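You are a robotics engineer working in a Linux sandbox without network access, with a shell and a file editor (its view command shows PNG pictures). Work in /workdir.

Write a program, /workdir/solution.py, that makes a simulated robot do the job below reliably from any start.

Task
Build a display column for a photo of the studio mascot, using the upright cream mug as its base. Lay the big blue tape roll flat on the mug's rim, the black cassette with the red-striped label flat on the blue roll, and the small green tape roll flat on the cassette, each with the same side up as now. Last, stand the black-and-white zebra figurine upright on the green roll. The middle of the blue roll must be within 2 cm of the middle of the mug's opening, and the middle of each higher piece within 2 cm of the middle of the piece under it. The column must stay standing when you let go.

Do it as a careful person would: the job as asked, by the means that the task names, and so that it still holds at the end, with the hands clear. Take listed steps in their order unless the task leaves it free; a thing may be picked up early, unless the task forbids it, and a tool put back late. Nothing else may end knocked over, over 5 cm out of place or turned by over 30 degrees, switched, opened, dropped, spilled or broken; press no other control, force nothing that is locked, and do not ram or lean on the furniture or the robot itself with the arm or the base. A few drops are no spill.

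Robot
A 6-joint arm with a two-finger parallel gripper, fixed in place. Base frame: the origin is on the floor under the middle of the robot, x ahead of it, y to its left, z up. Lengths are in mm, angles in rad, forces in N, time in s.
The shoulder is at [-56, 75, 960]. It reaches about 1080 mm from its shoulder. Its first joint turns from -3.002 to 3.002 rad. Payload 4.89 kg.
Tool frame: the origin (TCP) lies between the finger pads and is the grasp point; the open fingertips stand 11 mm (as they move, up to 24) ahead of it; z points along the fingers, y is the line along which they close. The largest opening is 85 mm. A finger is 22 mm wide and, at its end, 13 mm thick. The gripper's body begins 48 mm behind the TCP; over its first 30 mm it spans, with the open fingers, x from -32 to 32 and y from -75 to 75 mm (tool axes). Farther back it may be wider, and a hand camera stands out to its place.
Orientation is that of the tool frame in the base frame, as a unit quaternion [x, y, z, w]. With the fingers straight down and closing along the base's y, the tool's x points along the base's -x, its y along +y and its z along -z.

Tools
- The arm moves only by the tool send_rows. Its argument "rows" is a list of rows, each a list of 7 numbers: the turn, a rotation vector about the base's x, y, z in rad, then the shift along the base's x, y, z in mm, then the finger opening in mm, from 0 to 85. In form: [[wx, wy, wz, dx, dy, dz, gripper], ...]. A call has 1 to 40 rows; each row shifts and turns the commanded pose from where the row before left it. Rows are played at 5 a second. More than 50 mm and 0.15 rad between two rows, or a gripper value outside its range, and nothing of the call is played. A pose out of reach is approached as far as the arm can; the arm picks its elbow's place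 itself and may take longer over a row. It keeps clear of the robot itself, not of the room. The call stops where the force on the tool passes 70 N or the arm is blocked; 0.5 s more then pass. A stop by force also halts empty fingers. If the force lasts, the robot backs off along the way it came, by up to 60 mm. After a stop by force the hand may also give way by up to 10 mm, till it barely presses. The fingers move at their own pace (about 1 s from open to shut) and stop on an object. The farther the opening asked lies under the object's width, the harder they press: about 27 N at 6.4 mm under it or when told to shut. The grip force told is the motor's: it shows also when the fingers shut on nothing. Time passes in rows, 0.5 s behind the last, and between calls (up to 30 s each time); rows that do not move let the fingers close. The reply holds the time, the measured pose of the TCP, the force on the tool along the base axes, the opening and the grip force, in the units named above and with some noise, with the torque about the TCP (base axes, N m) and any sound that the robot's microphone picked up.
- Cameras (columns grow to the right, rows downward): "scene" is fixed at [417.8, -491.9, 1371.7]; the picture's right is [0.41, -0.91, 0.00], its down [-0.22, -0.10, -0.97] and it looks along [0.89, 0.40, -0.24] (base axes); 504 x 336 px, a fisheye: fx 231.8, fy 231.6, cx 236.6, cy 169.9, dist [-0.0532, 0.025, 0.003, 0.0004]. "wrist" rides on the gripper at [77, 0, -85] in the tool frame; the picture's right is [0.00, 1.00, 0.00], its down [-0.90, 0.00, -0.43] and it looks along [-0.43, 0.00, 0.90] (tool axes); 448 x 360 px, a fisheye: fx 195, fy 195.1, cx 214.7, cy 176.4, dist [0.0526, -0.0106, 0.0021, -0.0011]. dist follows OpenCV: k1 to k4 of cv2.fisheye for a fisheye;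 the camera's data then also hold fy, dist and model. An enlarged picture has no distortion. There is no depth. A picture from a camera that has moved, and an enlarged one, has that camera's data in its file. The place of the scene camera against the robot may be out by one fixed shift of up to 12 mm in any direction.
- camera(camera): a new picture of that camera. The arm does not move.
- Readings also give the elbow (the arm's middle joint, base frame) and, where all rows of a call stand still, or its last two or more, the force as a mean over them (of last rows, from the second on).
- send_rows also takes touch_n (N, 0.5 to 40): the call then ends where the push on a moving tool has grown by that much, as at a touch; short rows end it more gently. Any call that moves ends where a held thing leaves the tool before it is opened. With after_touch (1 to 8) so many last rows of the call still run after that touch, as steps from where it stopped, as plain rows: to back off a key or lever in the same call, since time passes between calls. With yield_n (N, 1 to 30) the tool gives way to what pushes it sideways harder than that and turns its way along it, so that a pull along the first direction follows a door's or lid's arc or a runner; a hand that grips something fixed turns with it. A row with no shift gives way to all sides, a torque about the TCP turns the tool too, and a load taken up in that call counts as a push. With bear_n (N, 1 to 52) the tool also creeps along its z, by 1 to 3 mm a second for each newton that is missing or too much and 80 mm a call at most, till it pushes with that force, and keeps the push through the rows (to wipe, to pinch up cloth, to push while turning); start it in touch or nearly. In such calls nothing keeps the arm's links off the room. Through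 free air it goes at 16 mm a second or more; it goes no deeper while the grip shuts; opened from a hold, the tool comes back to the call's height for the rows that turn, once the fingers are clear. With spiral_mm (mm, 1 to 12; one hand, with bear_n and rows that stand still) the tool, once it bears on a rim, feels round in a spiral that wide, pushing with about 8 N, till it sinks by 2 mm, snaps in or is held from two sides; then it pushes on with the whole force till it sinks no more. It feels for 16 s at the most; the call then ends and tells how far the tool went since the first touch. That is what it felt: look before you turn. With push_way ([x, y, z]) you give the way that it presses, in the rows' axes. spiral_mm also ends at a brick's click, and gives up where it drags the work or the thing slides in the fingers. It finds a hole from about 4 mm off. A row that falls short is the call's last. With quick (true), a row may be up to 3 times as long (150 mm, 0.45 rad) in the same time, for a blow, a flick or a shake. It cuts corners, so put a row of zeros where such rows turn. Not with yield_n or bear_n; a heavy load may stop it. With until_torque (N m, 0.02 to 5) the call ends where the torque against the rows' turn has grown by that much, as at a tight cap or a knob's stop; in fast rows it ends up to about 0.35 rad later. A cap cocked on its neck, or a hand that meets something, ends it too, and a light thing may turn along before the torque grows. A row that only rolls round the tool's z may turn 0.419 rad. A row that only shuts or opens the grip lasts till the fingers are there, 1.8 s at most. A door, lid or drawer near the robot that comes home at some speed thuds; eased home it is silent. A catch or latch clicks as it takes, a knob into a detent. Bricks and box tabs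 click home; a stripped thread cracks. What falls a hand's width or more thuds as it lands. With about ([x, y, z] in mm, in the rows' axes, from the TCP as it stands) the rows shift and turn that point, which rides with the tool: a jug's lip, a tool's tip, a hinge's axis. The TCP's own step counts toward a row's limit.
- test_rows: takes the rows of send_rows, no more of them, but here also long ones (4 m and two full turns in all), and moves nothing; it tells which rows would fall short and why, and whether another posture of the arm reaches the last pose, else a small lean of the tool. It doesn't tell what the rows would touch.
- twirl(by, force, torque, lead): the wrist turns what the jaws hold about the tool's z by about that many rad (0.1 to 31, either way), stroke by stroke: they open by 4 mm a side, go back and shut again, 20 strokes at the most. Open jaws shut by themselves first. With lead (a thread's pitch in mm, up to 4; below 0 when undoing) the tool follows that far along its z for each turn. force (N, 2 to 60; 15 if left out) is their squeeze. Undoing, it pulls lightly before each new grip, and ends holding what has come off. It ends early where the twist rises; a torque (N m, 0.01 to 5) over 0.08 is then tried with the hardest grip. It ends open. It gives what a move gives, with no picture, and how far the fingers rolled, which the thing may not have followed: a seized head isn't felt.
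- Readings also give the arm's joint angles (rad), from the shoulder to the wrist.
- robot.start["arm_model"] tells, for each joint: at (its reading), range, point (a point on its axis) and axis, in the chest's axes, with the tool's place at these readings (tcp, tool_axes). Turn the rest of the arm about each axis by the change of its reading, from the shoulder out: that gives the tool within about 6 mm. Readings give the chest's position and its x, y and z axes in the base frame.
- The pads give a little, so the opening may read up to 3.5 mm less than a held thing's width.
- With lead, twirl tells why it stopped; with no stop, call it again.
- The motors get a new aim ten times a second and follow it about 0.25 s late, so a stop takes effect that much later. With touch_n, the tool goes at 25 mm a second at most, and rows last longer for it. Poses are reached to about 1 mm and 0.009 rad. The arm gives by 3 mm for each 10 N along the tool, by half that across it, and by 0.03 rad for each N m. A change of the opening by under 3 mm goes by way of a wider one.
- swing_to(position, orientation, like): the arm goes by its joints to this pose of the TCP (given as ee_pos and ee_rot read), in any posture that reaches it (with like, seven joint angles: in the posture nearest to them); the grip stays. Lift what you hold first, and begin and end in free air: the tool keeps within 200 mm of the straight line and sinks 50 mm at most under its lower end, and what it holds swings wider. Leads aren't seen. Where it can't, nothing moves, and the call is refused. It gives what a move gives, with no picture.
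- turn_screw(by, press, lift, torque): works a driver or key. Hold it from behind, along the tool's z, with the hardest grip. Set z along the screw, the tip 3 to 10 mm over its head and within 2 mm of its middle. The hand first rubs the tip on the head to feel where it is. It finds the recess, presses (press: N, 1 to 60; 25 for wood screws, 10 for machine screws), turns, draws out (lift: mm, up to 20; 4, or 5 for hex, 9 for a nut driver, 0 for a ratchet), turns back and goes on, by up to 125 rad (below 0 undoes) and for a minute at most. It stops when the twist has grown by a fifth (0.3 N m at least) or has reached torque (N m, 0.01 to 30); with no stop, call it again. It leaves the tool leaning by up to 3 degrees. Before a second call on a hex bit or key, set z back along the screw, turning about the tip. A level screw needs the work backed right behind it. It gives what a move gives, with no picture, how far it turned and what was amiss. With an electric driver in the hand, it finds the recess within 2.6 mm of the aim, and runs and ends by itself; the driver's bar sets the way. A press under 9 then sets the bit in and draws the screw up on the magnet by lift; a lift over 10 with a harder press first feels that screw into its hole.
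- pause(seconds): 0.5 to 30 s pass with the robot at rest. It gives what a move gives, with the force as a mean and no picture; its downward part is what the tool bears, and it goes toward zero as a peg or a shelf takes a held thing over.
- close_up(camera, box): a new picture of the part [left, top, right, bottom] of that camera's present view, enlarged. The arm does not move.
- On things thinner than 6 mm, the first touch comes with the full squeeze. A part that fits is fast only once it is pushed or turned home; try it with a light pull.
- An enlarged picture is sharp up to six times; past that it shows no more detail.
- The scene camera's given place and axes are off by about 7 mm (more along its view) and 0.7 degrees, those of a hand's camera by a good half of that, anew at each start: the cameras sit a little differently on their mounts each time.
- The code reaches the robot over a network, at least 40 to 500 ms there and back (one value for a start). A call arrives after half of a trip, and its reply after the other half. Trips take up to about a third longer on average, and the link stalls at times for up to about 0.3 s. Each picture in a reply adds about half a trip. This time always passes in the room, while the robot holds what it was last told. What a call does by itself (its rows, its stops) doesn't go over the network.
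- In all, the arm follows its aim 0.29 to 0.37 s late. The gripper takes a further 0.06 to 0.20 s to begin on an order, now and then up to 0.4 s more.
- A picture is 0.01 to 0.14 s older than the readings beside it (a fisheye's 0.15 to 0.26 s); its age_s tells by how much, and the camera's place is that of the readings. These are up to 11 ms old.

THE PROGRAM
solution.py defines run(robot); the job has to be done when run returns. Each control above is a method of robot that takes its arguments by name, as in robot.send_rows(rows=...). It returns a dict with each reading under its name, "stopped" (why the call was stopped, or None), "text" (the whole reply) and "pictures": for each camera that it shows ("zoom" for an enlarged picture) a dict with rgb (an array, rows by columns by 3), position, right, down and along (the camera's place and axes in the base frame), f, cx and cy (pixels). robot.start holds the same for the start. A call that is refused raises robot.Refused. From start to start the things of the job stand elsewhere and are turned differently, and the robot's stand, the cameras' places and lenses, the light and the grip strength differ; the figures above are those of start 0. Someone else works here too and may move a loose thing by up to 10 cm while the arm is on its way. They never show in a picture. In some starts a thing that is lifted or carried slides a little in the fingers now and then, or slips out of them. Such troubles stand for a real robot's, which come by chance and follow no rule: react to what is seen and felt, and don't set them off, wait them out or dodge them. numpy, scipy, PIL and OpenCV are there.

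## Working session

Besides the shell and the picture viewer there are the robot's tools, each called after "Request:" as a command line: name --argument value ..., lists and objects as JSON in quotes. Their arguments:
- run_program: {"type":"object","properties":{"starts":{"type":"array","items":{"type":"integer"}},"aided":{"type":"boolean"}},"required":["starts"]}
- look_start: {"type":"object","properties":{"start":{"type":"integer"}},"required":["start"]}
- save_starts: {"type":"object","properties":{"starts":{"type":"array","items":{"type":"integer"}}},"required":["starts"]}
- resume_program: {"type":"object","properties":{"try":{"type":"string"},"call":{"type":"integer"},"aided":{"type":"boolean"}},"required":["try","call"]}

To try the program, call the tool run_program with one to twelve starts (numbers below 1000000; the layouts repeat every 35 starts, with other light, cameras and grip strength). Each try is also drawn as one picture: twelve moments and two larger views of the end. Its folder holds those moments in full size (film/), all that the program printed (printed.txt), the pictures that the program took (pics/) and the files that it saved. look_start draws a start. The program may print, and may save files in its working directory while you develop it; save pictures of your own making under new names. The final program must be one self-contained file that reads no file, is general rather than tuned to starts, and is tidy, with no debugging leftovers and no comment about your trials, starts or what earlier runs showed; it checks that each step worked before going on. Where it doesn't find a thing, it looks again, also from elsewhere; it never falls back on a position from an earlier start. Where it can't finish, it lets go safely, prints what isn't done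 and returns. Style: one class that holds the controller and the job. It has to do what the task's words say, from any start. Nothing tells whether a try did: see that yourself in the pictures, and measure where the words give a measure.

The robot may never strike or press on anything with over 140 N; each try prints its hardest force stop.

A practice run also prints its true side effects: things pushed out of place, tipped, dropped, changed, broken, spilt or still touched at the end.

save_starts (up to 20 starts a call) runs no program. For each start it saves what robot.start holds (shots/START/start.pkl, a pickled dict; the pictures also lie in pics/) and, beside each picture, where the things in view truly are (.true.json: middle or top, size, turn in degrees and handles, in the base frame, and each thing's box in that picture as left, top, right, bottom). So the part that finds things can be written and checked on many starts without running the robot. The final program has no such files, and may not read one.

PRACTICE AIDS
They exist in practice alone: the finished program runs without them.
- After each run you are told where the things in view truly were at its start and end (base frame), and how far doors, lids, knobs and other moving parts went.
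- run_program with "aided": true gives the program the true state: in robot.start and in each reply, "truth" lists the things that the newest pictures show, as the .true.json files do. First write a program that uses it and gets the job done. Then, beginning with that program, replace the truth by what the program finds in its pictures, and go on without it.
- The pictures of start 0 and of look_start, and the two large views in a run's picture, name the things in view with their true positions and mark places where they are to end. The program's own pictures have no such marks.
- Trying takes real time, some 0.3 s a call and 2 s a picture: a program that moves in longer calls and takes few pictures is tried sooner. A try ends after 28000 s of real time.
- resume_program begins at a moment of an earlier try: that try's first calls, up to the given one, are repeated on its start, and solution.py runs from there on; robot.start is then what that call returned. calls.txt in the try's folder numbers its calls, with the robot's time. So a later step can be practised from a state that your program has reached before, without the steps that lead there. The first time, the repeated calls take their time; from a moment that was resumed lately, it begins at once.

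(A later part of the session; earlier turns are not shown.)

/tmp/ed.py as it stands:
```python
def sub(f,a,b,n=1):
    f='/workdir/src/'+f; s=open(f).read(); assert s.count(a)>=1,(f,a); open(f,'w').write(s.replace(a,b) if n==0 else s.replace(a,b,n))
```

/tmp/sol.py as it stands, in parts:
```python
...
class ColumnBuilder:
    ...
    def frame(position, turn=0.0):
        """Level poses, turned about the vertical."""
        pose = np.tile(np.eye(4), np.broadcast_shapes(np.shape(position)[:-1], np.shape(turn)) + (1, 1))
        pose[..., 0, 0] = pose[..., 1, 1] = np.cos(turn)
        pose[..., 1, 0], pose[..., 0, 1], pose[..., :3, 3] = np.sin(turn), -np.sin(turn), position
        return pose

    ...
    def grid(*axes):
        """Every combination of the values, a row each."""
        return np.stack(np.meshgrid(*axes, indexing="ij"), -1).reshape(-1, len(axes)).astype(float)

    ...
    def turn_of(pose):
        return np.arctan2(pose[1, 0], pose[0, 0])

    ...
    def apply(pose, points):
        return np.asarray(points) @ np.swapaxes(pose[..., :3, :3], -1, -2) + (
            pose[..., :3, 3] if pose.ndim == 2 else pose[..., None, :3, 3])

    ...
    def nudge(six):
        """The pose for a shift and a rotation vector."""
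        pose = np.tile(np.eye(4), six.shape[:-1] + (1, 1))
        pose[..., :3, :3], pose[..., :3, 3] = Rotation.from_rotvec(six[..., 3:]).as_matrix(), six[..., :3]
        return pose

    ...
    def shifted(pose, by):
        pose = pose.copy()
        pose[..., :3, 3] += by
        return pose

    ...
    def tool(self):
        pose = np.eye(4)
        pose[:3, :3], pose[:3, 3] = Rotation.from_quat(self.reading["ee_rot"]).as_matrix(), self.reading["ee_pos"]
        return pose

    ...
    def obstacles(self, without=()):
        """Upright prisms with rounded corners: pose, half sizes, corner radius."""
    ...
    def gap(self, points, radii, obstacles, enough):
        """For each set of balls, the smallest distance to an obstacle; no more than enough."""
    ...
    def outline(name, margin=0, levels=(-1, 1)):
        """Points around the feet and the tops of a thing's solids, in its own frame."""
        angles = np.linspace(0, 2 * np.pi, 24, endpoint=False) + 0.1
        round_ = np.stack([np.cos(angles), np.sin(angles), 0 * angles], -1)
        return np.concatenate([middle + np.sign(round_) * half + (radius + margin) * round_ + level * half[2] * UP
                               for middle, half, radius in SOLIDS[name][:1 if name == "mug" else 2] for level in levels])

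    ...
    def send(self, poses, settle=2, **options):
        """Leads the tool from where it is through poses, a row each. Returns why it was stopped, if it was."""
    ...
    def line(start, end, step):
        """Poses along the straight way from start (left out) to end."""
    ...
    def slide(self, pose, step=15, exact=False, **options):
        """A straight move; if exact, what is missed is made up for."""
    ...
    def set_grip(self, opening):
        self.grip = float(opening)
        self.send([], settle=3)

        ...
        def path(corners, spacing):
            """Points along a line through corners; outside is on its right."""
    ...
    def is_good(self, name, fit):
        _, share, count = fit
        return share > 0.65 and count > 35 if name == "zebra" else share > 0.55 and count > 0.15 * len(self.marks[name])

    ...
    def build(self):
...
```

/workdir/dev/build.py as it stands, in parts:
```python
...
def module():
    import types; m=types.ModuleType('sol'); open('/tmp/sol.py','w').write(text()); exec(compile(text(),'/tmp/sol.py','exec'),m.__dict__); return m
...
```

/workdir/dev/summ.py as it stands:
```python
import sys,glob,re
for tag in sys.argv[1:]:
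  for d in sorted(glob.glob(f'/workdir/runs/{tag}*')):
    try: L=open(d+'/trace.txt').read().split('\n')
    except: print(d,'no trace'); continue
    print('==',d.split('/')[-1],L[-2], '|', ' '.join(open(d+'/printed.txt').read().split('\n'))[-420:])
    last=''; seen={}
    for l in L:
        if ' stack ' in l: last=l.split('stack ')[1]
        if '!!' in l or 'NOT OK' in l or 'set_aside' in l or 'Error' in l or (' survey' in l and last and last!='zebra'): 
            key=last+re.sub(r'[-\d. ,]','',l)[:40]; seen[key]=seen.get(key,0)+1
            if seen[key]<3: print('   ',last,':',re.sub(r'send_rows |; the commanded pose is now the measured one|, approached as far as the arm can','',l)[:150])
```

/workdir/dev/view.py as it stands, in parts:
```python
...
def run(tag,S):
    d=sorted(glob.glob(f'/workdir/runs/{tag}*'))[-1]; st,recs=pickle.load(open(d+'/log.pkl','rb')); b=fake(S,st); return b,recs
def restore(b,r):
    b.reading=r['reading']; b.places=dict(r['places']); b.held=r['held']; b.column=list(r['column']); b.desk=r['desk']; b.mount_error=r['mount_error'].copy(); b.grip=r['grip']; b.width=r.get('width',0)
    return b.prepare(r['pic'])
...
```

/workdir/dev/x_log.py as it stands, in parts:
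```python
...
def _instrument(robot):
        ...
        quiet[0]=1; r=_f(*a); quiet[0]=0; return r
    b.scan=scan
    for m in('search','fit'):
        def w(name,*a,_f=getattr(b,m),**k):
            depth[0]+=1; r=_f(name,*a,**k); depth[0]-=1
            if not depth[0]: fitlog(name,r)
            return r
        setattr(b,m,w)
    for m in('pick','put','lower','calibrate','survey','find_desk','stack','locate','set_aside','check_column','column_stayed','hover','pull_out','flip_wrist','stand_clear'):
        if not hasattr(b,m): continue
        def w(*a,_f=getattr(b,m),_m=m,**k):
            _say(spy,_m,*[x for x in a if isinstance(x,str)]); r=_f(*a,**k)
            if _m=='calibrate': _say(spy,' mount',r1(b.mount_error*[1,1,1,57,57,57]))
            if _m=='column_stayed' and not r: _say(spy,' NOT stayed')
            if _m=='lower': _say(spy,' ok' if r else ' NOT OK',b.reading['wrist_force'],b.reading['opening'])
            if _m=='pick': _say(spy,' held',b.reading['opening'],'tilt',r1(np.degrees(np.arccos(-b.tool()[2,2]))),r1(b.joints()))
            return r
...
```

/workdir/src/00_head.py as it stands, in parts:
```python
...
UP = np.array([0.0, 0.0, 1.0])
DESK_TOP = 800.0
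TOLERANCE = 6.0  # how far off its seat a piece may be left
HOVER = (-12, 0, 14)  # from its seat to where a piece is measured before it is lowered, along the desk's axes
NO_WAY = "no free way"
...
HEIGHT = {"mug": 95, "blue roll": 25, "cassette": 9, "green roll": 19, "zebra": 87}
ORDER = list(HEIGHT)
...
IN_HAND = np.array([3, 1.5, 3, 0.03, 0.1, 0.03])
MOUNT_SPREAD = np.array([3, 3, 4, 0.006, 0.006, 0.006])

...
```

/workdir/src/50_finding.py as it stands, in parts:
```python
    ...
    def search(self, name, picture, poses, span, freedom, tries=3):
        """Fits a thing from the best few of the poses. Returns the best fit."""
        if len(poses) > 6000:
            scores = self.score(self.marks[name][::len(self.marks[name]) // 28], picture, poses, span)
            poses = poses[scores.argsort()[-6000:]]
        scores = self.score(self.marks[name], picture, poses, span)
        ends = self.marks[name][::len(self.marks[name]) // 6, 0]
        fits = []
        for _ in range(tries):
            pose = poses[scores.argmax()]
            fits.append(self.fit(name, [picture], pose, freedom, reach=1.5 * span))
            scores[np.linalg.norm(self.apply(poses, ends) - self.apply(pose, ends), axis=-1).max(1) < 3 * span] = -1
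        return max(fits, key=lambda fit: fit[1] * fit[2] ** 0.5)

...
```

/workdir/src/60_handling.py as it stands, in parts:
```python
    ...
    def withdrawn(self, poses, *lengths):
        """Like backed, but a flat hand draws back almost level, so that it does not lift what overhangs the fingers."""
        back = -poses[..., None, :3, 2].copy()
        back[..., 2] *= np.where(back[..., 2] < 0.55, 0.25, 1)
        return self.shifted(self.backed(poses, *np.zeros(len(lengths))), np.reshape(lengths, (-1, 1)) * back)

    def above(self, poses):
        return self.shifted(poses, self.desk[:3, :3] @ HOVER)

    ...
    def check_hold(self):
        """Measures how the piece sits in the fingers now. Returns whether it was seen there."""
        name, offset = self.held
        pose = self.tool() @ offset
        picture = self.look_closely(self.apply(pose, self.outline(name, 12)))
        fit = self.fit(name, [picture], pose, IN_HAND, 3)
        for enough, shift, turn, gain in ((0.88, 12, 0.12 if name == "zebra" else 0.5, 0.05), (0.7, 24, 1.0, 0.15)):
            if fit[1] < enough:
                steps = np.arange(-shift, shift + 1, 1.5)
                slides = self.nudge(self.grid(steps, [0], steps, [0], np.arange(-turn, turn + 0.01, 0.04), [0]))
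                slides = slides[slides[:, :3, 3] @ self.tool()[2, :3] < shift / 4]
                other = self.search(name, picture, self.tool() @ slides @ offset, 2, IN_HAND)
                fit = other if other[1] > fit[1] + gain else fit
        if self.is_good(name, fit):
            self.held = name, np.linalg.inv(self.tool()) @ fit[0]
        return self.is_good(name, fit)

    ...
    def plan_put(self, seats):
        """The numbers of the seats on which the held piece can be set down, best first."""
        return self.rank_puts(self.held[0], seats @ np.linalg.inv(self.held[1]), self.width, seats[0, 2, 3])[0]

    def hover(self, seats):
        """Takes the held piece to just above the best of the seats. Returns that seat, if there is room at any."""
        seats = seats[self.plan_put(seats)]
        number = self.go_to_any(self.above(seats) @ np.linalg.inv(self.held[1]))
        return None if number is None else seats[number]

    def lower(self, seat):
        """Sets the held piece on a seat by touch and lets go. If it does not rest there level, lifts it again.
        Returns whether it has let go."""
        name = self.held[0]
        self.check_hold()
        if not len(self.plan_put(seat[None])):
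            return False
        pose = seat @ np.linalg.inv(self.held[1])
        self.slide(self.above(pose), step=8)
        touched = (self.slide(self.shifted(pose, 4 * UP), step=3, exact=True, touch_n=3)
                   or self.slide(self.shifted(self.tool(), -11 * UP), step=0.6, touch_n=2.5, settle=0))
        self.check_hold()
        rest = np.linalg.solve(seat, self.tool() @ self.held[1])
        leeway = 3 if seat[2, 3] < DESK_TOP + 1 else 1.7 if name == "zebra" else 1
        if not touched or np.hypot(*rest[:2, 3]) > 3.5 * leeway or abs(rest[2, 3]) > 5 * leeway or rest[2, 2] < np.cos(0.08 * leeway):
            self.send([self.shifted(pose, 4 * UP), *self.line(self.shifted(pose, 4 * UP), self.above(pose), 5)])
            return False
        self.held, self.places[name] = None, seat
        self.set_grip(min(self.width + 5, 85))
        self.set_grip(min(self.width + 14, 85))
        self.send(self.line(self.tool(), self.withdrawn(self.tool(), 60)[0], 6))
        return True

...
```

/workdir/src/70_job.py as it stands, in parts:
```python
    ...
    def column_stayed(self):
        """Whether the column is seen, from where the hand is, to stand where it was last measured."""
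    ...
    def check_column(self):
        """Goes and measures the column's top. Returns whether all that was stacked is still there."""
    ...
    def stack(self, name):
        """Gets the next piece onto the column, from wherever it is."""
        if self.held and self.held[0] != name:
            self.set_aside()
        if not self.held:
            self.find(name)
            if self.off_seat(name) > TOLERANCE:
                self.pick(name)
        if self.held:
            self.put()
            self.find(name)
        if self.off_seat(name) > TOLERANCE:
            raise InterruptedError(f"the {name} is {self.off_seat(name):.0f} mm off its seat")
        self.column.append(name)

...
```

View /tmp/o.png

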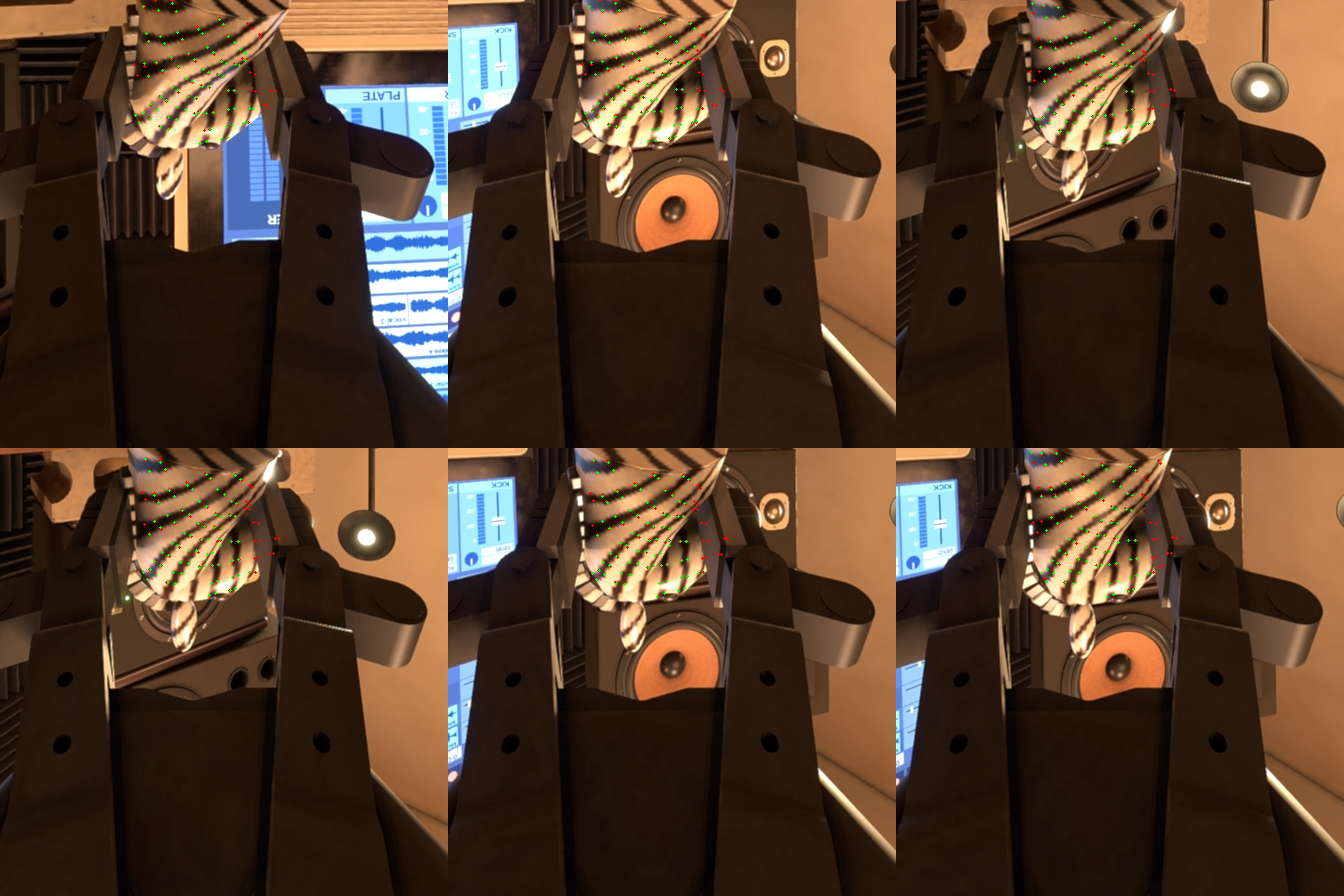

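```bash
cd /workdir && python3 - <<'E'
import sys; sys.path.insert(0,'/tmp')
from ed import sub
s=open('/workdir/src/60_handling.py').read()
a=s.index('        for enough, shift, turn, gain'); z=s.index('        if self.is_good(name, fit):\n            self.held')
sub('60_handling.py',s[a:z],'''        for spread in SLIDES:
            if fit[1] < 0.88 or name == "zebra" and fit[2] < 55:
                slides = self.nudge(self.random.normal(0, spread, (int(4000 * spread[0]), 6)))
                slides = slides[slides[:, :3, 3] @ self.tool()[2, :3] < 0.6 * spread[0]]
                other = self.search(name, picture, self.tool() @ slides @ offset, 2, IN_HAND, tries=6)
                fit = other if self.merit(other) > 1.1 * self.merit(fit) else fit
''')
sub('50_finding.py','return max(fits, key=lambda fit: fit[1] * fit[2] ** 0.5)','''return max(fits, key=self.merit)

    @staticmethod
    def merit(fit):
        _, share, count = fit
        return share * count ** 0.5''')
sub('00_head.py','''MOUNT_SPREAD =''','''SLIDES = [(4, 0.5, 4, 0.02, 0.15, 0.02), (11, 1.5, 11, 0.14, 0.35, 0.14)]  # a small and a large one, in the fingers
MOUNT_SPREAD =''')
E
cd dev; python3 /tmp/h1.py 021_start30:49,51,55,56,58,62,65,72,75,78
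cat > /tmp/h3.py <<'E'
import sys,time; sys.path.insert(0,'/workdir/dev')
from view import *; import build
S=build.module(); np.set_printoptions(suppress=True,precision=1); rng=np.random.default_rng(0)
want=sys.argv[1]; res=[]
for tag in sys.argv[2:]:
  for d in sorted(glob.glob(f'/workdir/runs/{tag}*')):
    b,recs=run(d.split('/')[-1],S); ks=[k for k,r in enumerate(recs) if r['held'] and r['held'][0].startswith(want) and any(f[0]==r['held'][0] for f in r['fits'])]
    for k in ks[::max(1,len(ks)//3)][:3]:
        r=recs[k]; p=restore(b,r); b.look_closely=lambda x:p; n=b.held[0]; last=[]; T=r['truth'][n]
        ig=b.is_good; b.is_good=lambda nm,f:(last.append(f),ig(nm,f))[1]
        out=[]
        def go():
            ok=b.check_hold(); f=last[-1]; c=b.apply(f[0],[12.5*(n=='zebra'),0,S.HEIGHT[n]/2])
            out.append('%s%.2f/%d e%.0f t%.0f'%('' if ok else 'NO ',f[1],f[2],np.linalg.norm(c-T['centre']),np.degrees(np.arccos(min(1,f[0][2,2])))-T['tilt']))
        go(); good=b.held[1]
        for sp in([5,.3,5,.01,.1,.01],[10,1,10,.1,.3,.1] if n=='zebra' else [7,.3,7,.01,.25,.01]):
            while 1:
                s=rng.normal(0,sp)
                if s[:3]@b.tool()[2,:3]<0: break
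            b.held=(n,np.linalg.inv(b.nudge(s))@good); go()
        b.is_good=ig; print(d.split('/')[-1],k,' | '.join(out))
E
python3 /tmp/h3.py zebra 015 020 021
```

```text
021_start30 49 zebra True 0.96 68 err [-5.2 -1.1 -4.4] tilt 31.0 30 1.4
021_start30 51 zebra True 0.99 81 err [ 0.2  0.3 -1. ] tilt 30.0 30 1.6
021_start30 55 zebra True 0.94 81 err [2.8 8.  4.2] tilt 25.0 27 1.4
021_start30 56 zebra True 0.99 72 err [ 0.3  0.3 -1.2] tilt 27.0 27 1.4
021_start30 58 zebra True 0.89 76 err [1.6 4.6 3.3] tilt 27.0 28 1.5
021_start30 62 zebra True 0.87 62 err [ 2.6  1.6 -4.9] tilt 29.0 27 1.6
021_start30 65 zebra True 0.96 79 err [5.3 5.6 2. ] tilt 27.0 29 1.8
021_start30 72 zebra True 1.0 79 err [ 1.6  0.9 -0.4] tilt 25.0 25 1.6
021_start30 75 zebra True 0.97 75 err [-0.3 -0.9 -3.8] tilt 25.0 23 1.3
021_start30 78 zebra True 0.99 81 err [2.2 2.4 0.5] tilt 24.0 25 1.4
015_start0 57 0.96/64 e2 t0 | 0.94/67 e3 t1 | NO 0.62/45 e10 t3
015_start0 59 0.94/64 e2 t0 | 0.92/68 e2 t1 | NO 0.61/30 e16 t32
015_start0 61 0.89/66 e2 t-0 | 0.81/60 e3 t7 | 0.69/38 e13 t8
015_start11 54 0.95/76 e0 t0 | 0.96/77 e1 t0 | NO 0.63/42 e17 t17
015_start11 56 0.93/74 e1 t0 | 0.93/74 e1 t0 | 0.94/77 e1 t1
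015_start11 58 0.95/76 e0 t-1 | 0.96/79 e1 t-0 | NO 0.64/42 e9 t5
020_start23 44 0.83/48 e1 t1 | 0.84/48 e2 t1 | 0.88/46 e2 t1
020_start23 60 0.98/43 e16 t-5 | 1.00/43 e16 t-7 | 0.94/44 e12 t-15
020_start23 73 0.91/40 e19 t-3 | 0.85/39 e18 t-6 | 0.91/40 e13 t-17
020_start27 47 0.96/66 e1 t1 | 0.96/66 e1 t2 | 0.96/66 e1 t2
020_start27 51 0.97/73 e1 t-0 | 0.96/76 e3 t0 | 0.97/74 e2 t-0
020_start27 57 0.94/79 e1 t0 | 0.94/79 e2 t1 | 0.95/80 e1 t1
020_start4 46 0.94/63 e1 t1 | 0.96/68 e3 t3 | 0.96/69 e3 t3
020_start4 55 0.96/69 e2 t-1 | 0.99/69 e1 t-1 | 0.96/68 e2 t4
020_start4 63 0.95/78 e1 t0 | 0.95/77 e1 t1 | 0.94/76 e1 t1
020_start5 49 0.94/79 e1 t1 | 0.93/78 e1 t1 | NO 0.61/31 e10 t20
020_start5 51 0.95/78 e1 t-1 | 0.95/76 e1 t-1 | 0.94/77 e0 t-1
020_start5 53 0.96/79 e1 t-1 | 0.96/79 e1 t-0 | 0.88/76 e14 t4
020_start9 48 0.84/48 e0 t1 | 0.82/47 e1 t1 | 0.83/43 e10 t10
020_start9 50 0.84/47 e1 t-0 | 0.86/48 e5 t6 | 0.83/49 e7 t2
020_start9 52 0.91/43 e12 t15 | 0.96/44 e14 t16 | 0.80/45 e3 t2
021_start17 57 0.96/64 e2 t1 | 0.92/61 e1 t1 | 0.97/65 e2 t1
021_start17 108 0.97/65 e1 t-1 | 0.97/65 e3 t-1 | 0.97/65 e0 t-0
021_start17 109 0.96/64 e2 t-1 | 0.97/65 e4 t-1 | 0.88/59 e6 t5
021_start19 75 0.97/71 e1 t1 | 0.96/70 e2 t4 | 0.93/68 e1 t4
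021_start19 77 0.98/82 e2 t2 | 0.98/79 e1 t1 | 0.95/76 e3 t7
021_start19 79 1.00/83 e2 t-2 | 0.99/85 e3 t1 | 1.00/84 e2 t1
021_start23 49 0.97/61 e2 t-0 | 0.93/63 e3 t-1 | 0.94/61 e3 t3
021_start23 51 0.95/59 e2 t1 | 0.95/61 e1 t1 | 0.95/62 e2 t1
021_start23 54 0.92/59 e2 t-1 | 0.95/60 e1 t-0 | 0.93/63 e3 t1
021_start30 49 0.96/68 e7 t1 | 0.96/71 e3 t1 | 0.98/79 e1 t0
021_start30 69 1.00/75 e2 t0 | 1.00/75 e3 t-0 | 0.97/76 e1 t-0
021_start30 84 0.99/72 e3 t-3 | 0.99/71 e2 t-1 | 0.97/70 e1 t-2
021_start34 69 0.96/65 e3 t1 | 0.96/67 e4 t1 | 0.93/65 e5 t3
021_start34 71 0.96/65 e2 t-1 | 0.94/64 e1 t-0 | 0.93/64 e4 t2
021_start34 73 0.93/64 e3 t-2 | 0.93/64 e3 t-2 | 0.93/66 e5 t-1
```

```bash
cd /workdir && python3 - <<'E'
import sys; sys.path.insert(0,'/tmp')
from ed import sub
sub('60_handling.py','''        for spread in SLIDES:
            if fit[1] < 0.88 or name == "zebra" and fit[2] < 55:
''','''        for doubtful, spread in ((0.88, SMALL_SLIDE), (0.75, LARGE_SLIDE)):
            if fit[1] < doubtful:
''')
sub('60_handling.py','''                fit = other if self.merit(other) > 1.1 * self.merit(fit) else fit
''','''                if self.merit(other) > 1.1 * self.merit(fit):
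                    fit = self.fit(name, [picture], other[0], IN_HAND, 3)
''')
sub('00_head.py','''SLIDES = [(4, 0.5, 4, 0.02, 0.15, 0.02), (11, 1.5, 11, 0.14, 0.35, 0.14)]  # a small and a large one, in the fingers
''','''SMALL_SLIDE, LARGE_SLIDE = (4, 0.5, 4, 0.02, 0.1, 0.02), (11, 1.5, 11, 0.14, 0.35, 0.14)
''')
E
cd dev; python3 /tmp/h1.py 021_start30:49,51,55,56,58,62,65,72,75,78 | cut -c13-; (python3 /tmp/h3.py blue 020 021 > /tmp/b.txt; python3 /tmp/h3.py zebra 020_start9 020_start23 >/tmp/z.txt)& (python3 /tmp/h3.py cass 020 021 > /tmp/c.txt;  python3 /tmp/h3.py green 020 021 > /tmp/g.txt); wait; cat /tmp/z.txt; for f in b c g; do echo $f $(wc -l < /tmp/$f.txt); grep -E "NO| e([3-9]|[0-9][0-9]) | t-?([4-9]|[0-9][0-9])" /tmp/$f.txt; done
```

```text
49 zebra True 0.97 72 err [-3.7 -0.5 -3.9] tilt 32.0 30 1.4
51 zebra True 0.99 81 err [ 0.6  0.5 -0.9] tilt 30.0 30 1.4
55 zebra True 0.93 80 err [2.9 7.8 3.1] tilt 26.0 27 1.4
56 zebra True 1.0 77 err [ 0.1 -0.1 -0.9] tilt 27.0 27 1.4
58 zebra True 0.89 75 err [2.1 4.9 2.4] tilt 28.0 28 1.6
62 zebra True 0.89 62 err [ 0.3 -1.4 -5.6] tilt 29.0 27 1.4
65 zebra True 1.0 80 err [3.9 4.3 1.1] tilt 28.0 29 1.5
72 zebra True 1.0 80 err [ 1.7  1.  -0.2] tilt 25.0 25 1.4
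75 zebra True 1.0 78 err [-0.2 -0.8 -2.8] tilt 24.0 23 1.5
78 zebra True 0.99 81 err [1.9 2.2 0. ] tilt 24.0 25 1.6
020_start9 48 0.84/48 e0 t1 | 0.82/47 e1 t1 | 0.81/48 e5 t1
020_start9 50 0.84/47 e1 t-0 | 0.86/48 e1 t-1 | 0.85/50 e4 t1
020_start9 52 0.89/48 e6 t9 | 0.87/48 e6 t9 | 0.89/41 e15 t24
020_start23 44 0.83/48 e1 t1 | 0.87/48 e7 t9 | 0.93/37 e15 t16
020_start23 60 0.85/45 e9 t-16 | 0.92/47 e11 t-14 | 0.90/45 e10 t-16
020_start23 73 0.84/38 e16 t-9 | 0.84/38 e15 t-12 | 0.73/45 e13 t-14
b 33
c 33
020_start27 29 0.88/60 e1 t-1 | 0.87/59 e1 t-1 | 0.91/62 e4 t2
020_start4 24 0.96/65 e1 t1 | 0.91/62 e4 t3 | 0.96/65 e1 t1
020_start4 26 0.84/58 e0 t-0 | 0.87/59 e3 t1 | 0.87/59 e3 t1
020_start4 28 0.85/58 e3 t-0 | 0.87/59 e3 t0 | 0.87/59 e3 t-0
020_start5 24 0.87/59 e1 t1 | 0.84/56 e5 t3 | 0.88/60 e1 t1
021_start19 46 0.90/60 e1 t1 | 0.89/55 e4 t0 | 0.88/61 e4 t3
021_start19 50 0.90/62 e4 t1 | 0.90/62 e4 t1 | 0.91/63 e4 t1
021_start30 29 0.90/62 e1 t0 | 0.90/56 e5 t-1 | 0.90/62 e1 t0
021_start30 31 0.87/59 e0 t-1 | 0.88/53 e4 t0 | 0.90/61 e3 t1
g 30
020_start4 40 1.00/53 e1 t0 | 0.98/53 e1 t0 | 0.89/47 e2 t5
020_start9 42 1.00/52 e0 t0 | 1.00/52 e0 t0 | 0.90/47 e2 t5
```

```bash
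cd /workdir && python3 - <<'E'
import sys; sys.path.insert(0,'/tmp')
from ed import sub
s=open('/workdir/src/60_handling.py').read()
a=s.index('    def lower(self, seat):')
s=s[:a]+'''    def lower(self, seat, leeway):
        """Sets the held piece on a seat by touch and lets go. If it does not rest there level, within leeway mm,
        lifts it again. Returns whether it has let go."""
        name = self.held[0]
        if not len(self.plan_put(seat[None])):
            return False
        pose = seat @ np.linalg.inv(self.held[1])
        self.slide(self.above(pose), step=8)
        touched = (self.slide(self.shifted(pose, 4 * UP), step=4, exact=True, touch_n=3)
                   or self.slide(self.shifted(self.tool(), -(7.5 + leeway) * UP), step=0.6, touch_n=2.5, settle=0))
        self.check_hold()
        rest = np.linalg.solve(seat, self.tool() @ self.held[1])
        misses = np.hypot(*rest[:2, 3]), 0.7 * abs(rest[2, 3]), 44 * np.hypot(*rest[:2, 2])
        if not touched or max(misses) > leeway:
            self.slide(self.shifted(self.tool(), HOVER[2] * UP), step=5)
            return False
        self.held, self.places[name] = None, seat
        self.set_grip(min(self.width + 5, 85))
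        self.set_grip(min(self.width + 14, 85))
        self.send(self.line(self.tool(), self.withdrawn(self.tool(), 60)[0], 6))
        return True

    def seat(self, name, turn):
        """Where a piece belongs on the column, at a turn. The zebra's head is ahead of its foot."""
        under = ORDER[ORDER.index(name) - 1]
        top = self.places[under][:3, 3] + HEIGHT[under] * UP
        return self.frame(top, turn) @ self.frame([-5 * (name == "zebra"), 0, 0])

    def put(self):
        """Sets the held piece on top of the column."""
        name = self.held[0]
        for attempt in range(4):
            if not self.check_column():
                raise InterruptedError("the column has lost a piece")
            seat = self.hover(self.seat(name, np.arange(36) * np.pi / 18)) if self.check_hold() else None
            if seat is None:
                break
            if (self.column_stayed() or attempt % 2) and self.check_hold() and self.lower(seat, 0.65 * TOLERANCE[name]):
                return
        self.set_aside()
        raise InterruptedError(f"held like that, the {name} could not be set on the {self.column[-1]}")

    def set_aside(self):
        """Sets the held piece on a free part of the desk: level if it can, and else just as it hangs."""
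        name = self.held[0]
        radius = np.linalg.norm(self.outline(name, levels=(-1,))[:24, :2], axis=1).max()
        spots = self.apply(self.desk, self.grid(np.arange(radius + 14, 230, 20), np.arange(-600, -64, 20), [DESK_TOP]))
        room = self.gap((spots + 8 * UP)[:, None], 0, self.obstacles(["desk"]), 200) - radius
        for least, leeway in ((55, 10), (35, 10), (15, 10), (15, 45), (5, 45)):
            if leeway > 10:
                hanging = self.tool() @ self.held[1]
                self.held = name, np.linalg.solve(self.tool(), self.frame(hanging[:3, 3], self.turn_of(hanging)))
            free = self.random.permutation(spots[room > least])[:30]
            seats = self.frame(free[:, None], np.arange(12) * np.pi / 6).reshape(-1, 4, 4)
            seat = self.hover(seats) if len(seats) else None
            if seat is not None:
                if leeway == 10:
                    self.check_hold()
                if self.lower(seat, leeway):
                    return
                room[np.linalg.norm(spots - seat[:3, 3], axis=1) < 60] = 0
        raise RuntimeError(f"the {name} could not be set down on the desk")
'''
open('/workdir/src/60_handling.py','w').write(s)
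sub('00_head.py','TOLERANCE = 6.0  # how far off its seat a piece may be left','TOLERANCE = {"blue roll": 6, "cassette": 6, "green roll": 6, "zebra": 8.5}  # how far off its seat it may be left')
sub('00_head.py','HOVER = (-12, 0, 14)','HOVER = (-12, 0, 26)')
sub('70_job.py','> TOLERANCE:','> TOLERANCE[name]:',0)
E
cd dev; sed -i "s/if _m=='lower'/if _m=='check_hold' and not r: _say(spy,'!! hold not seen')\n            if _m=='lower'/; s/'flip_wrist','stand_clear')/'flip_wrist','stand_clear','check_hold')/; s/_say(spy,_m,\*\[x for x in a if isinstance(x,str)\]); r=/_m=='check_hold' or _say(spy,_m,*[x for x in a if isinstance(x,str)]); r=/" x_log.py; python3 /tmp/feas.py 30 21 9 & python3 /tmp/feas.py 0 19 32; wait; python3 build.py x_log.py
```

```text
0 | blue c1.9 t0 put34 | cass c2.3 t0 put35 | t60 xz-0.3 | PULL p-1 room12 to [ 204. -276.] route 3 | gree c2.0 t0 put35 | zebr c5.5 t65 put28 d12 | 17.2
19 | blue c1.9 t0 put34 | cass c2.0 t0 put35 | t64 xz0.3 | PULL p-1 room10 to [ 204. -279.] route 2 | gree c2.0 t0 put35 | zebr c8.2 t65 put27 d7 | 14.7
32 | blue c2.0 t0 put35 | cass c2.1 t0 put34 | gree c3.3 t40 put34 | zebr c2.2 t0 put34 | 9.8
30 | blue c1.9 t0 put34 | cass c2.0 t0 put35 | t60 xz0.3 | PULL p-1 room12 to [ 203. -282.] route 3 | gree c2.0 t0 put35 | zebr c5.4 t65 put26 d12 | 17.1
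21 | blue c1.9 t0 put35 | cass c2.3 t0 put34 | t64 xz0.3 | PULL p-1 room10 to [ 205. -277.] route 2 | gree c2.0 t0 put34 | zebr c12.0 t72 put16 d5 | 14.0
9 | blue c2.0 t0 put34 | cass c2.1 t0 put35 | t56 xz0.6 | PULL p1 room16 to [ 202. -275.] route 2 | gree c2.0 t0 put35 | zebr c5.6 t65 put28 d12 | 13.7
```

Request:
run_program --starts '[12,17,25,30,21,32]' --aided true

```text
start 12: the program ran to its end; ended at 467 s after 209 calls; force stops 0; side effects: none; picture: runs/023_start12/film.png
truly, at the start (base frame, mm): masking tape middle [553.0, -699.0, 812.0], turned 125.0 degrees; mug middle [361.0, -597.0, 847.0], turned 124.0 degrees; cassette middle [665.0, -563.0, 804.0], turned 180.0 degrees; insulating tape middle [557.0, -851.0, 809.0], turned -21.0 degrees
truly, at the end (base frame, mm): masking tape middle [371.0, -612.0, 907.0], turned 128.0 degrees; mug middle [361.0, -597.0, 847.0], turned 124.0 degrees; cassette middle [374.0, -612.0, 924.0], turned -160.0 degrees; insulating tape middle [375.0, -612.0, 938.0], turned -37.0 degrees; zebra figurine middle [375.0, -620.0, 991.0], turned 90.0 degrees
truly, parts that move: interface level dial turns from 0 (shut) to 270 (open) degrees: 130 at the start, 130 to 130 on the way, 130 at the end; piano c 2 key turns from 0 (shut) to 3 (open) degrees: -0 at the start, -0 to -0 on the way, -0 at the end; piano d 2 key turns from 0 (shut) to 3 (open) degrees: -0 at the start, -0 to -0 on the way, -0 at the end; piano e 2 key turns from 0 (shut) to 3 (open) degrees: -0 at the start, -0 to -0 on the way, -0 at the end; interface link button slides from 0 (shut) to 2 (open) mm: -0 at the start, -0 to -0 on the way, -0 at the end; interface cut button slides from 0 (shut) to 2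 (open) mm: -0 at the start, -0 to -0 on the way, -0 at the end; interface 48v button slides from 0 (shut) to 2 (open) mm: -0 at the start, -0 to -0 on the way, -0 at the end; interface mute button slides from 0 (shut) to 2 (open) mm: -0 at the start, -0 to -0 on the way, -0 at the end
Trying again: the zebra was not between the fingers.
Trying again: held like that, the zebra could not be set on the green roll.
The column stands.

start 17: the program ran to its end; ended at 361 s after 150 calls; force stops 0; side effects: none; picture: runs/023_start17/film.png
truly, at the start (base frame, mm): masking tape middle [288.0, -709.0, 812.0], turned 96.0 degrees; mug middle [68.0, -649.0, 847.0], turned 70.0 degrees; cassette middle [338.0, -581.0, 804.0], turned 180.0 degrees; insulating tape middle [253.0, -904.0, 809.0], turned -17.0 degrees; interface link button middle [71.0, -775.0, 836.0], slid to -0.0 (shut 0.0, open 2.0); interface mute button middle [36.0, -775.0, 836.0], slid to -0.0 (shut 0.0, open 2.0); ctrl key middle [-89.0, -640.0, 807.0], slid to -0.0 (shut 0.0, open 2.0); shift key middle [-99.0, -658.0, 809.0], slid to -0.0 (shut 0.0, open 2.0); interface cut button middle [71.0, -806.0, 842.0], slid to -0.0 (shut 0.0, open 2.0); caps key middle [-95.0, -676.0, 810.0], slid to -0.0 (shut 0.0, open 2.0); interface phase button middle [35.0, -805.0, 842.0], slid to -0.0 (shut 0.0, open 2.0); fn key middle [-113.0, -639.0, 807.0], slid to -0.0 (shut 0.0, open 2.0); interface level dial middle [-31.0, -788.0, 846.0], turned to 130.0 degrees (shut 0.0, open 270.0); tab key middle [-93.0, -694.0, 812.0], slid to -0.0 (shut 0.0, open 2.0); piano e 2 key middle [104.0, -592.0, 730.0], turned to -0.0 degrees (shut 0.0, open 3.0); piano d 2 key middle [128.0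, -593.0, 731.0], turned to -0.0 degrees (shut 0.0, open 3.0)
truly, at the end (base frame, mm): masking tape middle [62.0, -665.0, 907.0], turned 126.0 degrees; mug middle [68.0, -649.0, 847.0], turned 70.0 degrees; cassette middle [62.0, -666.0, 924.0], turned 160.0 degrees; insulating tape middle [63.0, -666.0, 938.0], turned -148.0 degrees; zebra figurine middle [-515.0, -884.0, 1056.0], turned 158.0 degrees
truly, parts that move: interface link button slides from 0 (shut) to 2 (open) mm: -0 at the start, -0 to -0 on the way, -0 at the end; interface mute button slides from 0 (shut) to 2 (open) mm: -0 at the start, -0 to -0 on the way, -0 at the end; ctrl key slides from 0 (shut) to 2 (open) mm: -0 at the start, -0 to -0 on the way, -0 at the end; shift key slides from 0 (shut) to 2 (open) mm: -0 at the start, -0 to -0 on the way, -0 at the end; interface cut button slides from 0 (shut) to 2 (open) mm: -0 at the start, -0 to -0 on the way, -0 at the end; caps key slides from 0 (shut) to 2 (open) mm: -0 at the start, -0 to -0 on the way, -0 at the end; interface phase button slides from 0 (shut) to 2 (open) mm: -0 at the start, -0 to -0 on the way, -0 at the end; fn key slides from 0 (shut) to 2 (open) mm: -0 at the start, -0 to -0 on the way, -0 at the end
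Stopped: the zebra was not found.
Not done: zebra not on the column.

start 25: the program ran to its end; ended at 390 s after 159 calls; force stops 0; side effects: none; picture: runs/023_start25/film.png
truly, at the start (base frame, mm): masking tape middle [192.0, -626.0, 812.0], turned 69.0 degrees; mug middle [9.0, -627.0, 847.0], turned 10.0 degrees; cassette middle [389.0, -631.0, 804.0], turned 180.0 degrees; insulating tape middle [320.0, -911.0, 809.0], turned -172.0 degrees; zebra figurine middle [-515.0, -884.0, 1056.0], turned 158.0 degrees; interface link button middle [71.0, -775.0, 836.0], slid to -0.0 (shut 0.0, open 2.0); piano c 2 key middle [152.0, -592.0, 730.0], turned to -0.0 degrees (shut 0.0, open 3.0); interface cut button middle [71.0, -806.0, 842.0], slid to -0.0 (shut 0.0, open 2.0); interface mute button middle [36.0, -775.0, 836.0], slid to -0.0 (shut 0.0, open 2.0); piano d 2 key middle [128.0, -593.0, 731.0], turned to -0.0 degrees (shut 0.0, open 3.0); piano e 2 key middle [104.0, -592.0, 730.0], turned to -0.0 degrees (shut 0.0, open 3.0); interface phase button middle [35.0, -805.0, 842.0], slid to -0.0 (shut 0.0, open 2.0); interface 48v button middle [70.0, -836.0, 848.0], slid to -0.0 (shut 0.0, open 2.0); interface pad button middle [34.0, -835.0, 848.0], slid to -0.0 (shut 0.0, open 2.0); pocket tuner middle [376.0, -911.0, 1013.0], turned -149.0 degrees; interface level dial middle [-31.0, -788.0, 846.0], turned to 130.0 degrees (shut 0.0, open 270.0)
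truly, at the end (base frame, mm): masking tape middle [-9.0, -629.0, 907.0], turned 58.0 degrees; mug middle [9.0, -627.0, 847.0], turned 10.0 degrees; cassette middle [-9.0, -631.0, 924.0], turned 170.0 degrees; insulating tape middle [-8.0, -631.0, 938.0], turned 101.0 degrees; zebra figurine middle [-515.0, -884.0, 1056.0], turned 158.0 degrees
truly, parts that move: interface link button slides from 0 (shut) to 2 (open) mm: -0 at the start, -0 to -0 on the way, -0 at the end; piano c 2 key turns from 0 (shut) to 3 (open) degrees: -0 at the start, -0 to -0 on the way, -0 at the end; interface cut button slides from 0 (shut) to 2 (open) mm: -0 at the start, -0 to -0 on the way, -0 at the end; interface mute button slides from 0 (shut) to 2 (open) mm: -0 at the start, -0 to -0 on the way, -0 at the end; piano d 2 key turns from 0 (shut) to 3 (open) degrees: -0 at the start, -0 to -0 on the way, -0 at the end; piano e 2 key turns from 0 (shut) to 3 (open) degrees: -0 at the start, -0 to -0 on the way, -0 at the end; interface phase button slides from 0 (shut) to 2 (open) mm: -0 at the start, -0 to -0 on the way, -0 at the end; interface 48v button slides from 0 (shut) to 2 (open) mm: -0 at the start, -0 to -0 on the way, -0 at the end
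Stopped: the zebra was not found.
Not done: zebra not on the column.

start 30: the program ran to its end; ended at 352 s after 173 calls; force stops 0; side effects: none; picture: runs/023_start30/film.png
truly, at the start (base frame, mm): masking tape middle [614.0, 281.0, 812.0], turned 49.0 degrees; mug middle [655.0, 121.0, 847.0], turned -167.0 degrees; cassette middle [657.0, 449.0, 804.0], turned -90.0 degrees; insulating tape middle [915.0, 245.0, 809.0], turned 84.0 degrees; zebra figurine middle [884.0, -415.0, 1056.0], turned -112.0 degrees; space bar middle [637.0, -106.0, 807.0], slid to -0.0 (shut 0.0, open 2.0); alt key middle [639.0, -36.0, 807.0], slid to -0.0 (shut 0.0, open 2.0); c key middle [656.0, -67.0, 809.0], slid to -0.0 (shut 0.0, open 2.0); v key middle [655.0, -85.0, 809.0], slid to -0.0 (shut 0.0, open 2.0); x key middle [656.0, -48.0, 809.0], slid to -0.0 (shut 0.0, open 2.0); fn key middle [639.0, -13.0, 807.0], slid to -0.0 (shut 0.0, open 2.0); b key middle [655.0, -104.0, 809.0], slid to -0.0 (shut 0.0, open 2.0); z key middle [657.0, -29.0, 809.0], slid to -0.0 (shut 0.0, open 2.0); n key middle [654.0, -122.0, 809.0], slid to -0.0 (shut 0.0, open 2.0); f key middle [674.0, -76.0, 810.0], slid to -0.0 (shut 0.0, open 2.0); d key middle [674.0, -58.0, 810.0], slid to -0.0 (shut 0.0, open 2.0)
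truly, at the end (base frame, mm): masking tape middle [671.0, 124.0, 907.0], turned 36.0 degrees; mug middle [655.0, 121.0, 847.0], turned -167.0 degrees; cassette middle [671.0, 128.0, 924.0], turned -110.0 degrees; insulating tape middle [671.0, 128.0, 938.0], turned 77.0 degrees; zebra figurine middle [668.0, 135.0, 991.0], turned -60.0 degrees
truly, parts that move: space bar slides from 0 (shut) to 2 (open) mm: -0 at the start, -0 to -0 on the way, -0 at the end; alt key slides from 0 (shut) to 2 (open) mm: -0 at the start, -0 to -0 on the way, -0 at the end; c key slides from 0 (shut) to 2 (open) mm: -0 at the start, -0 to -0 on the way, -0 at the end; v key slides from 0 (shut) to 2 (open) mm: -0 at the start, -0 to -0 on the way, -0 at the end; x key slides from 0 (shut) to 2 (open) mm: -0 at the start, -0 to -0 on the way, -0 at the end; fn key slides from 0 (shut) to 2 (open) mm: -0 at the start, -0 to -0 on the way, -0 at the end; b key slides from 0 (shut) to 2 (open) mm: -0 at the start, -0 to -0 on the way, -0 at the end; z key slides from 0 (shut) to 2 (open) mm: -0 at the start, -0 to -0 on the way, -0 at the end
Trying again: the cassette slipped out of the fingers.
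Trying again: the cassette slipped out of the fingers.
The column stands.

start 21: the program ran to its end; ended at 396 s after 213 calls; force stops 0; side effects: none; picture: runs/023_start21/film.png
truly, at the start (base frame, mm): masking tape middle [495.0, -155.0, 812.0], turned 80.0 degrees; mug middle [511.0, -299.0, 847.0], turned 179.0 degrees; cassette middle [588.0, -7.0, 804.0], turned -90.0 degrees; insulating tape middle [793.0, -122.0, 809.0], turned -42.0 degrees; zebra figurine middle [734.0, -865.0, 1056.0], turned -112.0 degrees; pocket tuner middle [761.0, 26.0, 1013.0], turned -59.0 degrees; jack adapter middle [714.0, 100.0, 1000.0], turned -60.0 degrees; jack adapter middle [705.0, 113.0, 1000.0], turned -65.0 degrees; jack adapter middle [692.0, 133.0, 1000.0], turned -58.0 degrees; wooden wedge middle [801.0, -81.0, 1006.0], turned -130.0 degrees; concrete block middle [843.0, 69.0, 1018.0], turned -62.0 degrees; recorder record button middle [622.0, 92.0, 875.0], slid to -0.0 (shut 0.0, open 2.0); recorder play button middle [618.0, 110.0, 875.0], slid to -0.0 (shut 0.0, open 2.0); active speaker middle [888.0, 70.0, 1184.0], turned -68.0 degrees; recorder check button middle [614.0, 128.0, 875.0], slid to -0.0 (shut 0.0, open 2.0); recorder new button middle [610.0, 146.0, 875.0], slid to -0.0 (shut 0.0, open 2.0)
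truly, at the end (base frame, mm): masking tape middle [529.0, -298.0, 907.0], turned -87.0 degrees; mug middle [511.0, -299.0, 847.0], turned 179.0 degrees; cassette middle [530.0, -300.0, 924.0], turned -140.0 degrees; insulating tape middle [530.0, -300.0, 938.0], turned -53.0 degrees; zebra figurine middle [734.0, -865.0, 1056.0], turned -112.0 degrees; jack adapter middle [692.0, 133.0, 1000.0], turned -58.0 degrees; jack adapter middle [705.0, 113.0, 1000.0], turned -65.0 degrees; jack adapter middle [714.0, 100.0, 1000.0], turned -60.0 degrees; passive speaker middle [854.0, 79.0, 1411.0], turned -64.0 degrees; pocket tuner middle [761.0, 26.0, 1013.0], turned -59.0 degrees
truly, parts that move: recorder record button slides from 0 (shut) to 2 (open) mm: -0 at the start, -0 to -0 on the way, -0 at the end; recorder play button slides from 0 (shut) to 2 (open) mm: -0 at the start, -0 to -0 on the way, -0 at the end; recorder check button slides from 0 (shut) to 2 (open) mm: -0 at the start, -0 to -0 on the way, -0 at the end; recorder new button slides from 0 (shut) to 2 (open) mm: -0 at the start, -0 to -0 on the way, -0 at the end; recorder power button slides from 0 (shut) to 2 (open) mm: -0 at the start, -0 to -0 on the way, -0 at the end; interface link button slides from 0 (shut) to 2 (open) mm: -0 at the start, -0 to -0 on the way, -0 at the end; interface cut button slides from 0 (shut) to 2 (open) mm: -0 at the start, -0 to -0 on the way, -0 at the end; interface 48v button slides from 0 (shut) to 2 (open) mm: -0 at the start, -0 to -0 on the way, -0 at the end
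Trying again: the blue roll slipped out of the fingers.
Trying again: the cassette slipped out of the fingers.
Trying again: the green roll slipped out of the fingers.
Stopped: the hand cannot reach the zebra, 1105 mm from the shoulder.
Not done: zebra not on the column.

start 32: the program ran to its end; ended at 262 s after 145 calls; force stops 0; side effects: none; picture: runs/023_start32/film.png
truly, at the start (base frame, mm): masking tape middle [516.0, 459.0, 812.0], turned -157.0 degrees; mug middle [553.0, 280.0, 847.0], turned 115.0 degrees; cassette middle [538.0, 618.0, 804.0], turned -90.0 degrees; insulating tape middle [740.0, 530.0, 809.0], turned 131.0 degrees; zebra figurine middle [784.0, -265.0, 1056.0], turned -112.0 degrees
truly, at the end (base frame, mm): masking tape middle [559.0, 264.0, 907.0], turned -165.0 degrees; mug middle [553.0, 280.0, 847.0], turned 115.0 degrees; cassette middle [558.0, 264.0, 924.0], turned -70.0 degrees; insulating tape middle [560.0, 261.0, 938.0], turned 106.0 degrees; zebra figurine middle [561.0, 268.0, 991.0], turned -90.0 degrees
truly, parts that move: interface level dial turns from 0 (shut) to 270 (open) degrees: 130 at the start, 130 to 130 on the way, 130 at the end; piano c 2 key turns from 0 (shut) to 3 (open) degrees: -0 at the start, -0 to -0 on the way, -0 at the end; piano d 2 key turns from 0 (shut) to 3 (open) degrees: -0 at the start, -0 to -0 on the way, -0 at the end; piano e 2 key turns from 0 (shut) to 3 (open) degrees: -0 at the start, -0 to -0 on the way, -0 at the end; recorder record button slides from 0 (shut) to 2 (open) mm: -0 at the start, -0 to -0 on the way, -0 at the end; interface link button slides from 0 (shut) to 2 (open) mm: -0 at the start, -0 to -0 on the way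, -0 at the end; interface cut button slides from 0 (shut) to 2 (open) mm: -0 at the start, -0 to -0 on the way, -0 at the end; interface 48v button slides from 0 (shut) to 2 (open) mm: -0 at the start, -0 to -0 on the way, -0 at the end
The column stands.
```

```bash
cd /workdir/dev; python3 summ.py 023 | cut -c1-220; for s in 17 21; do echo; sed -n '/stack zebra/,$p' /workdir/runs/023_start$s/trace.txt | cut -c1-130 | head -30; done; echo;  sed -n '/stack zebra/,$p' /workdir/runs/023_start12/trace.txt | cut -c1-130 | grep -v -E "locate|check_column|column_stayed" | head -50
```

```text
== 023_start12 209 467 end cpu 61 | Trying again: the zebra was not between the fingers. Trying again: held like that, the zebra could not be set on the green roll. The column stands. 
    zebra : 160 367 !! hold not seen
    zebra : 163 374 !! hold not seen
    zebra : 163 374 set_aside
== 023_start17 150 361 end cpu 56 | Stopped: the zebra was not found. Not done: zebra not on the column. 
== 023_start21 213 396 end cpu 65 | Trying again: the blue roll slipped out of the fingers. Trying again: the cassette slipped out of the fingers. Trying again: the green roll slipped out of the fingers. Stopped: the han
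    blue roll : 40 72 !! stopped in row 10: the held thing left the tool [620.5, -291.6, 985.2] 0.1 [-0.7, -1.8, -1.4] []
    blue roll : 52 90 survey
    cassette : 106 171 !! stopped in row 7: the held thing left the tool [604.2, -147.3, 972.2] 25.2 [-0.6, -1.0, 0.1] ['heard: thud']
    green roll : 174 323 !! stopped in row 10: the held thing left the tool [615.7, -238.8, 1040.7] 0.1 [-0.7, -0.3, 0.0] ['heard: thud']
== 023_start25 159 390 end cpu 62 | Stopped: the zebra was not found. Not done: zebra not on the column. 
== 023_start30 173 352 end cpu 62 | Trying again: the cassette slipped out of the fingers. Trying again: the cassette slipped out of the fingers. The column stands. 
    cassette : 68 122 !! stopped in row 8: the held thing left the tool [698.0, 306.3, 974.6] 0.1 [0.2, -1.0, -0.4] []
    cassette : 88 155 !! stopped in row 7: the held thing left the tool [660.6, 123.7, 971.6] 14.2 [-0.2, 0.2, 0.0] []
== 023_start32 145 262 end cpu 38 | The column stands. 

128 316 stack zebra
128 316 survey
149 350 stand_clear
150 361 end cpu 56

207 379 stack zebra
207 379 survey
209 383   #81 zebra 0.89 118 err [-2.2, 2.9, 0.0] tilt 0.0/0
209 383 pick zebra
212 388   #82 zebra 0.83 98 err [1.0, -0.9, 0.0] tilt 0.0/0
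212 388 stand_clear
213 396 end cpu 65

137 305 stack zebra
137 305 survey
139 310   #46 zebra 0.86 113 err [4.0, 0.1, -0.0] tilt 0.0/0
139 310 pick zebra
142 326   #47 zebra 0.88 106 err [0.8, -0.3, -0.0] tilt 0.0/0
145 332   #48 zebra 0.94 78 err [0.1, 0.1, -0.0] tilt 0.0/0
146 336 stack zebra
148 340   #49 zebra 0.96 110 err [0.9, 0.2, -0.0] tilt 0.0/0
148 340 pick zebra
151 351   #50 zebra 0.87 61 err [2.3, -1.6, -0.0] tilt 0.0/0
154 356   #51 zebra 0.9 45 err [1.6, -1.0, -0.0] tilt 0.0/0
160 367   #52 zebra 0.82 28 err [0.6, -1.0, -0.6] tilt 0.3/0
160 367   #52 zebra 0.88 37 err [5.9, -4.7, 2.9] tilt 5.8/0
160 367   #52 zebra 0.84 32 err [4.9, -4.0, 2.2] tilt 4.7/0
160 367 !! hold not seen
160 367  held 44.5 tilt 64.5 [-2.4, 1.0, 0.5, 1.1, 0.5, -2.0]
160 367 put
162 374   #53 green roll 1.0 64 err [1.0, -0.1, -0.0] tilt 0.0/0
163 374   #54 zebra 0.84 31 err [0.9, 1.3, 0.2] tilt 0.1/0
163 374   #54 zebra 0.83 35 err [5.9, 3.5, 3.0] tilt 4.7/0
163 374 !! hold not seen
163 374 set_aside
163 374 hover
165 382   #55 zebra 0.88 30 err [-0.1, -1.1, -0.4] tilt 1.3/0
165 382 !! hold not seen
165 382 lower
170 393   touch [764.8, -528.5, 820.6] [-1.0, -0.2, 1.2] [-0.06, -0.03, -0.02]
171 393   #56 zebra 0.82 27 err [-0.1, -1.0, -0.7] tilt 2.4/0
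171 393   #56 zebra 0.86 36 err [2.2, -6.2, 2.9] tilt 5.7/0
171 393   #56 zebra 0.92 35 err [1.7, -5.3, 2.1] tilt 3.5/0
171 393 !! hold not seen
174 400  ok [-0.5, -0.2, 0.1] 58.7
174 400 stack zebra
176 405   #57 zebra 0.97 85 err [0.5, -0.4, -0.0] tilt 0.0/0
176 405 pick zebra
179 413   #58 zebra 0.97 87 err [0.2, -0.2, -0.0] tilt 0.0/0
182 419   #59 zebra 0.94 79 err [0.4, -0.2, -0.0] tilt 0.0/0
188 429   #60 zebra 0.92 79 err [0.2, -0.7, 0.0] tilt 0.6/0
188 429  held 34.5 tilt 8.6 [-0.8, 1.0, 0.8, 1.9, 1.6, 0.3]
188 429 put
190 434   #61 green roll 1.0 64 err [0.0, -0.5, -0.0] tilt 0.0/0
191 434   #62 zebra 0.91 78 err [0.4, -0.3, 0.4] tilt 0.7/1
191 434 hover
193 437   #63 green roll 1.0 20 err [0.0, -1.1, -0.0] tilt 0.0/0
194 437   #64 zebra 0.94 81 err [0.4, -0.7, -0.5] tilt 0.1/0
194 437 lower
200 450   touch [375.1, -604.9, 1010.4] [-0.2, 0.2, 0.4] [0.01, -0.04, 0.0]
201 450   #65 zebra 0.93 80 err [-0.1, -0.4, -0.6] tilt 0.4/0
204 458  ok [-0.5, 1.2, -0.2] 49.3
206 460   #66 zebra 0.94 88 err [-0.0, 0.2, -0.0] tilt 0.0/0
```

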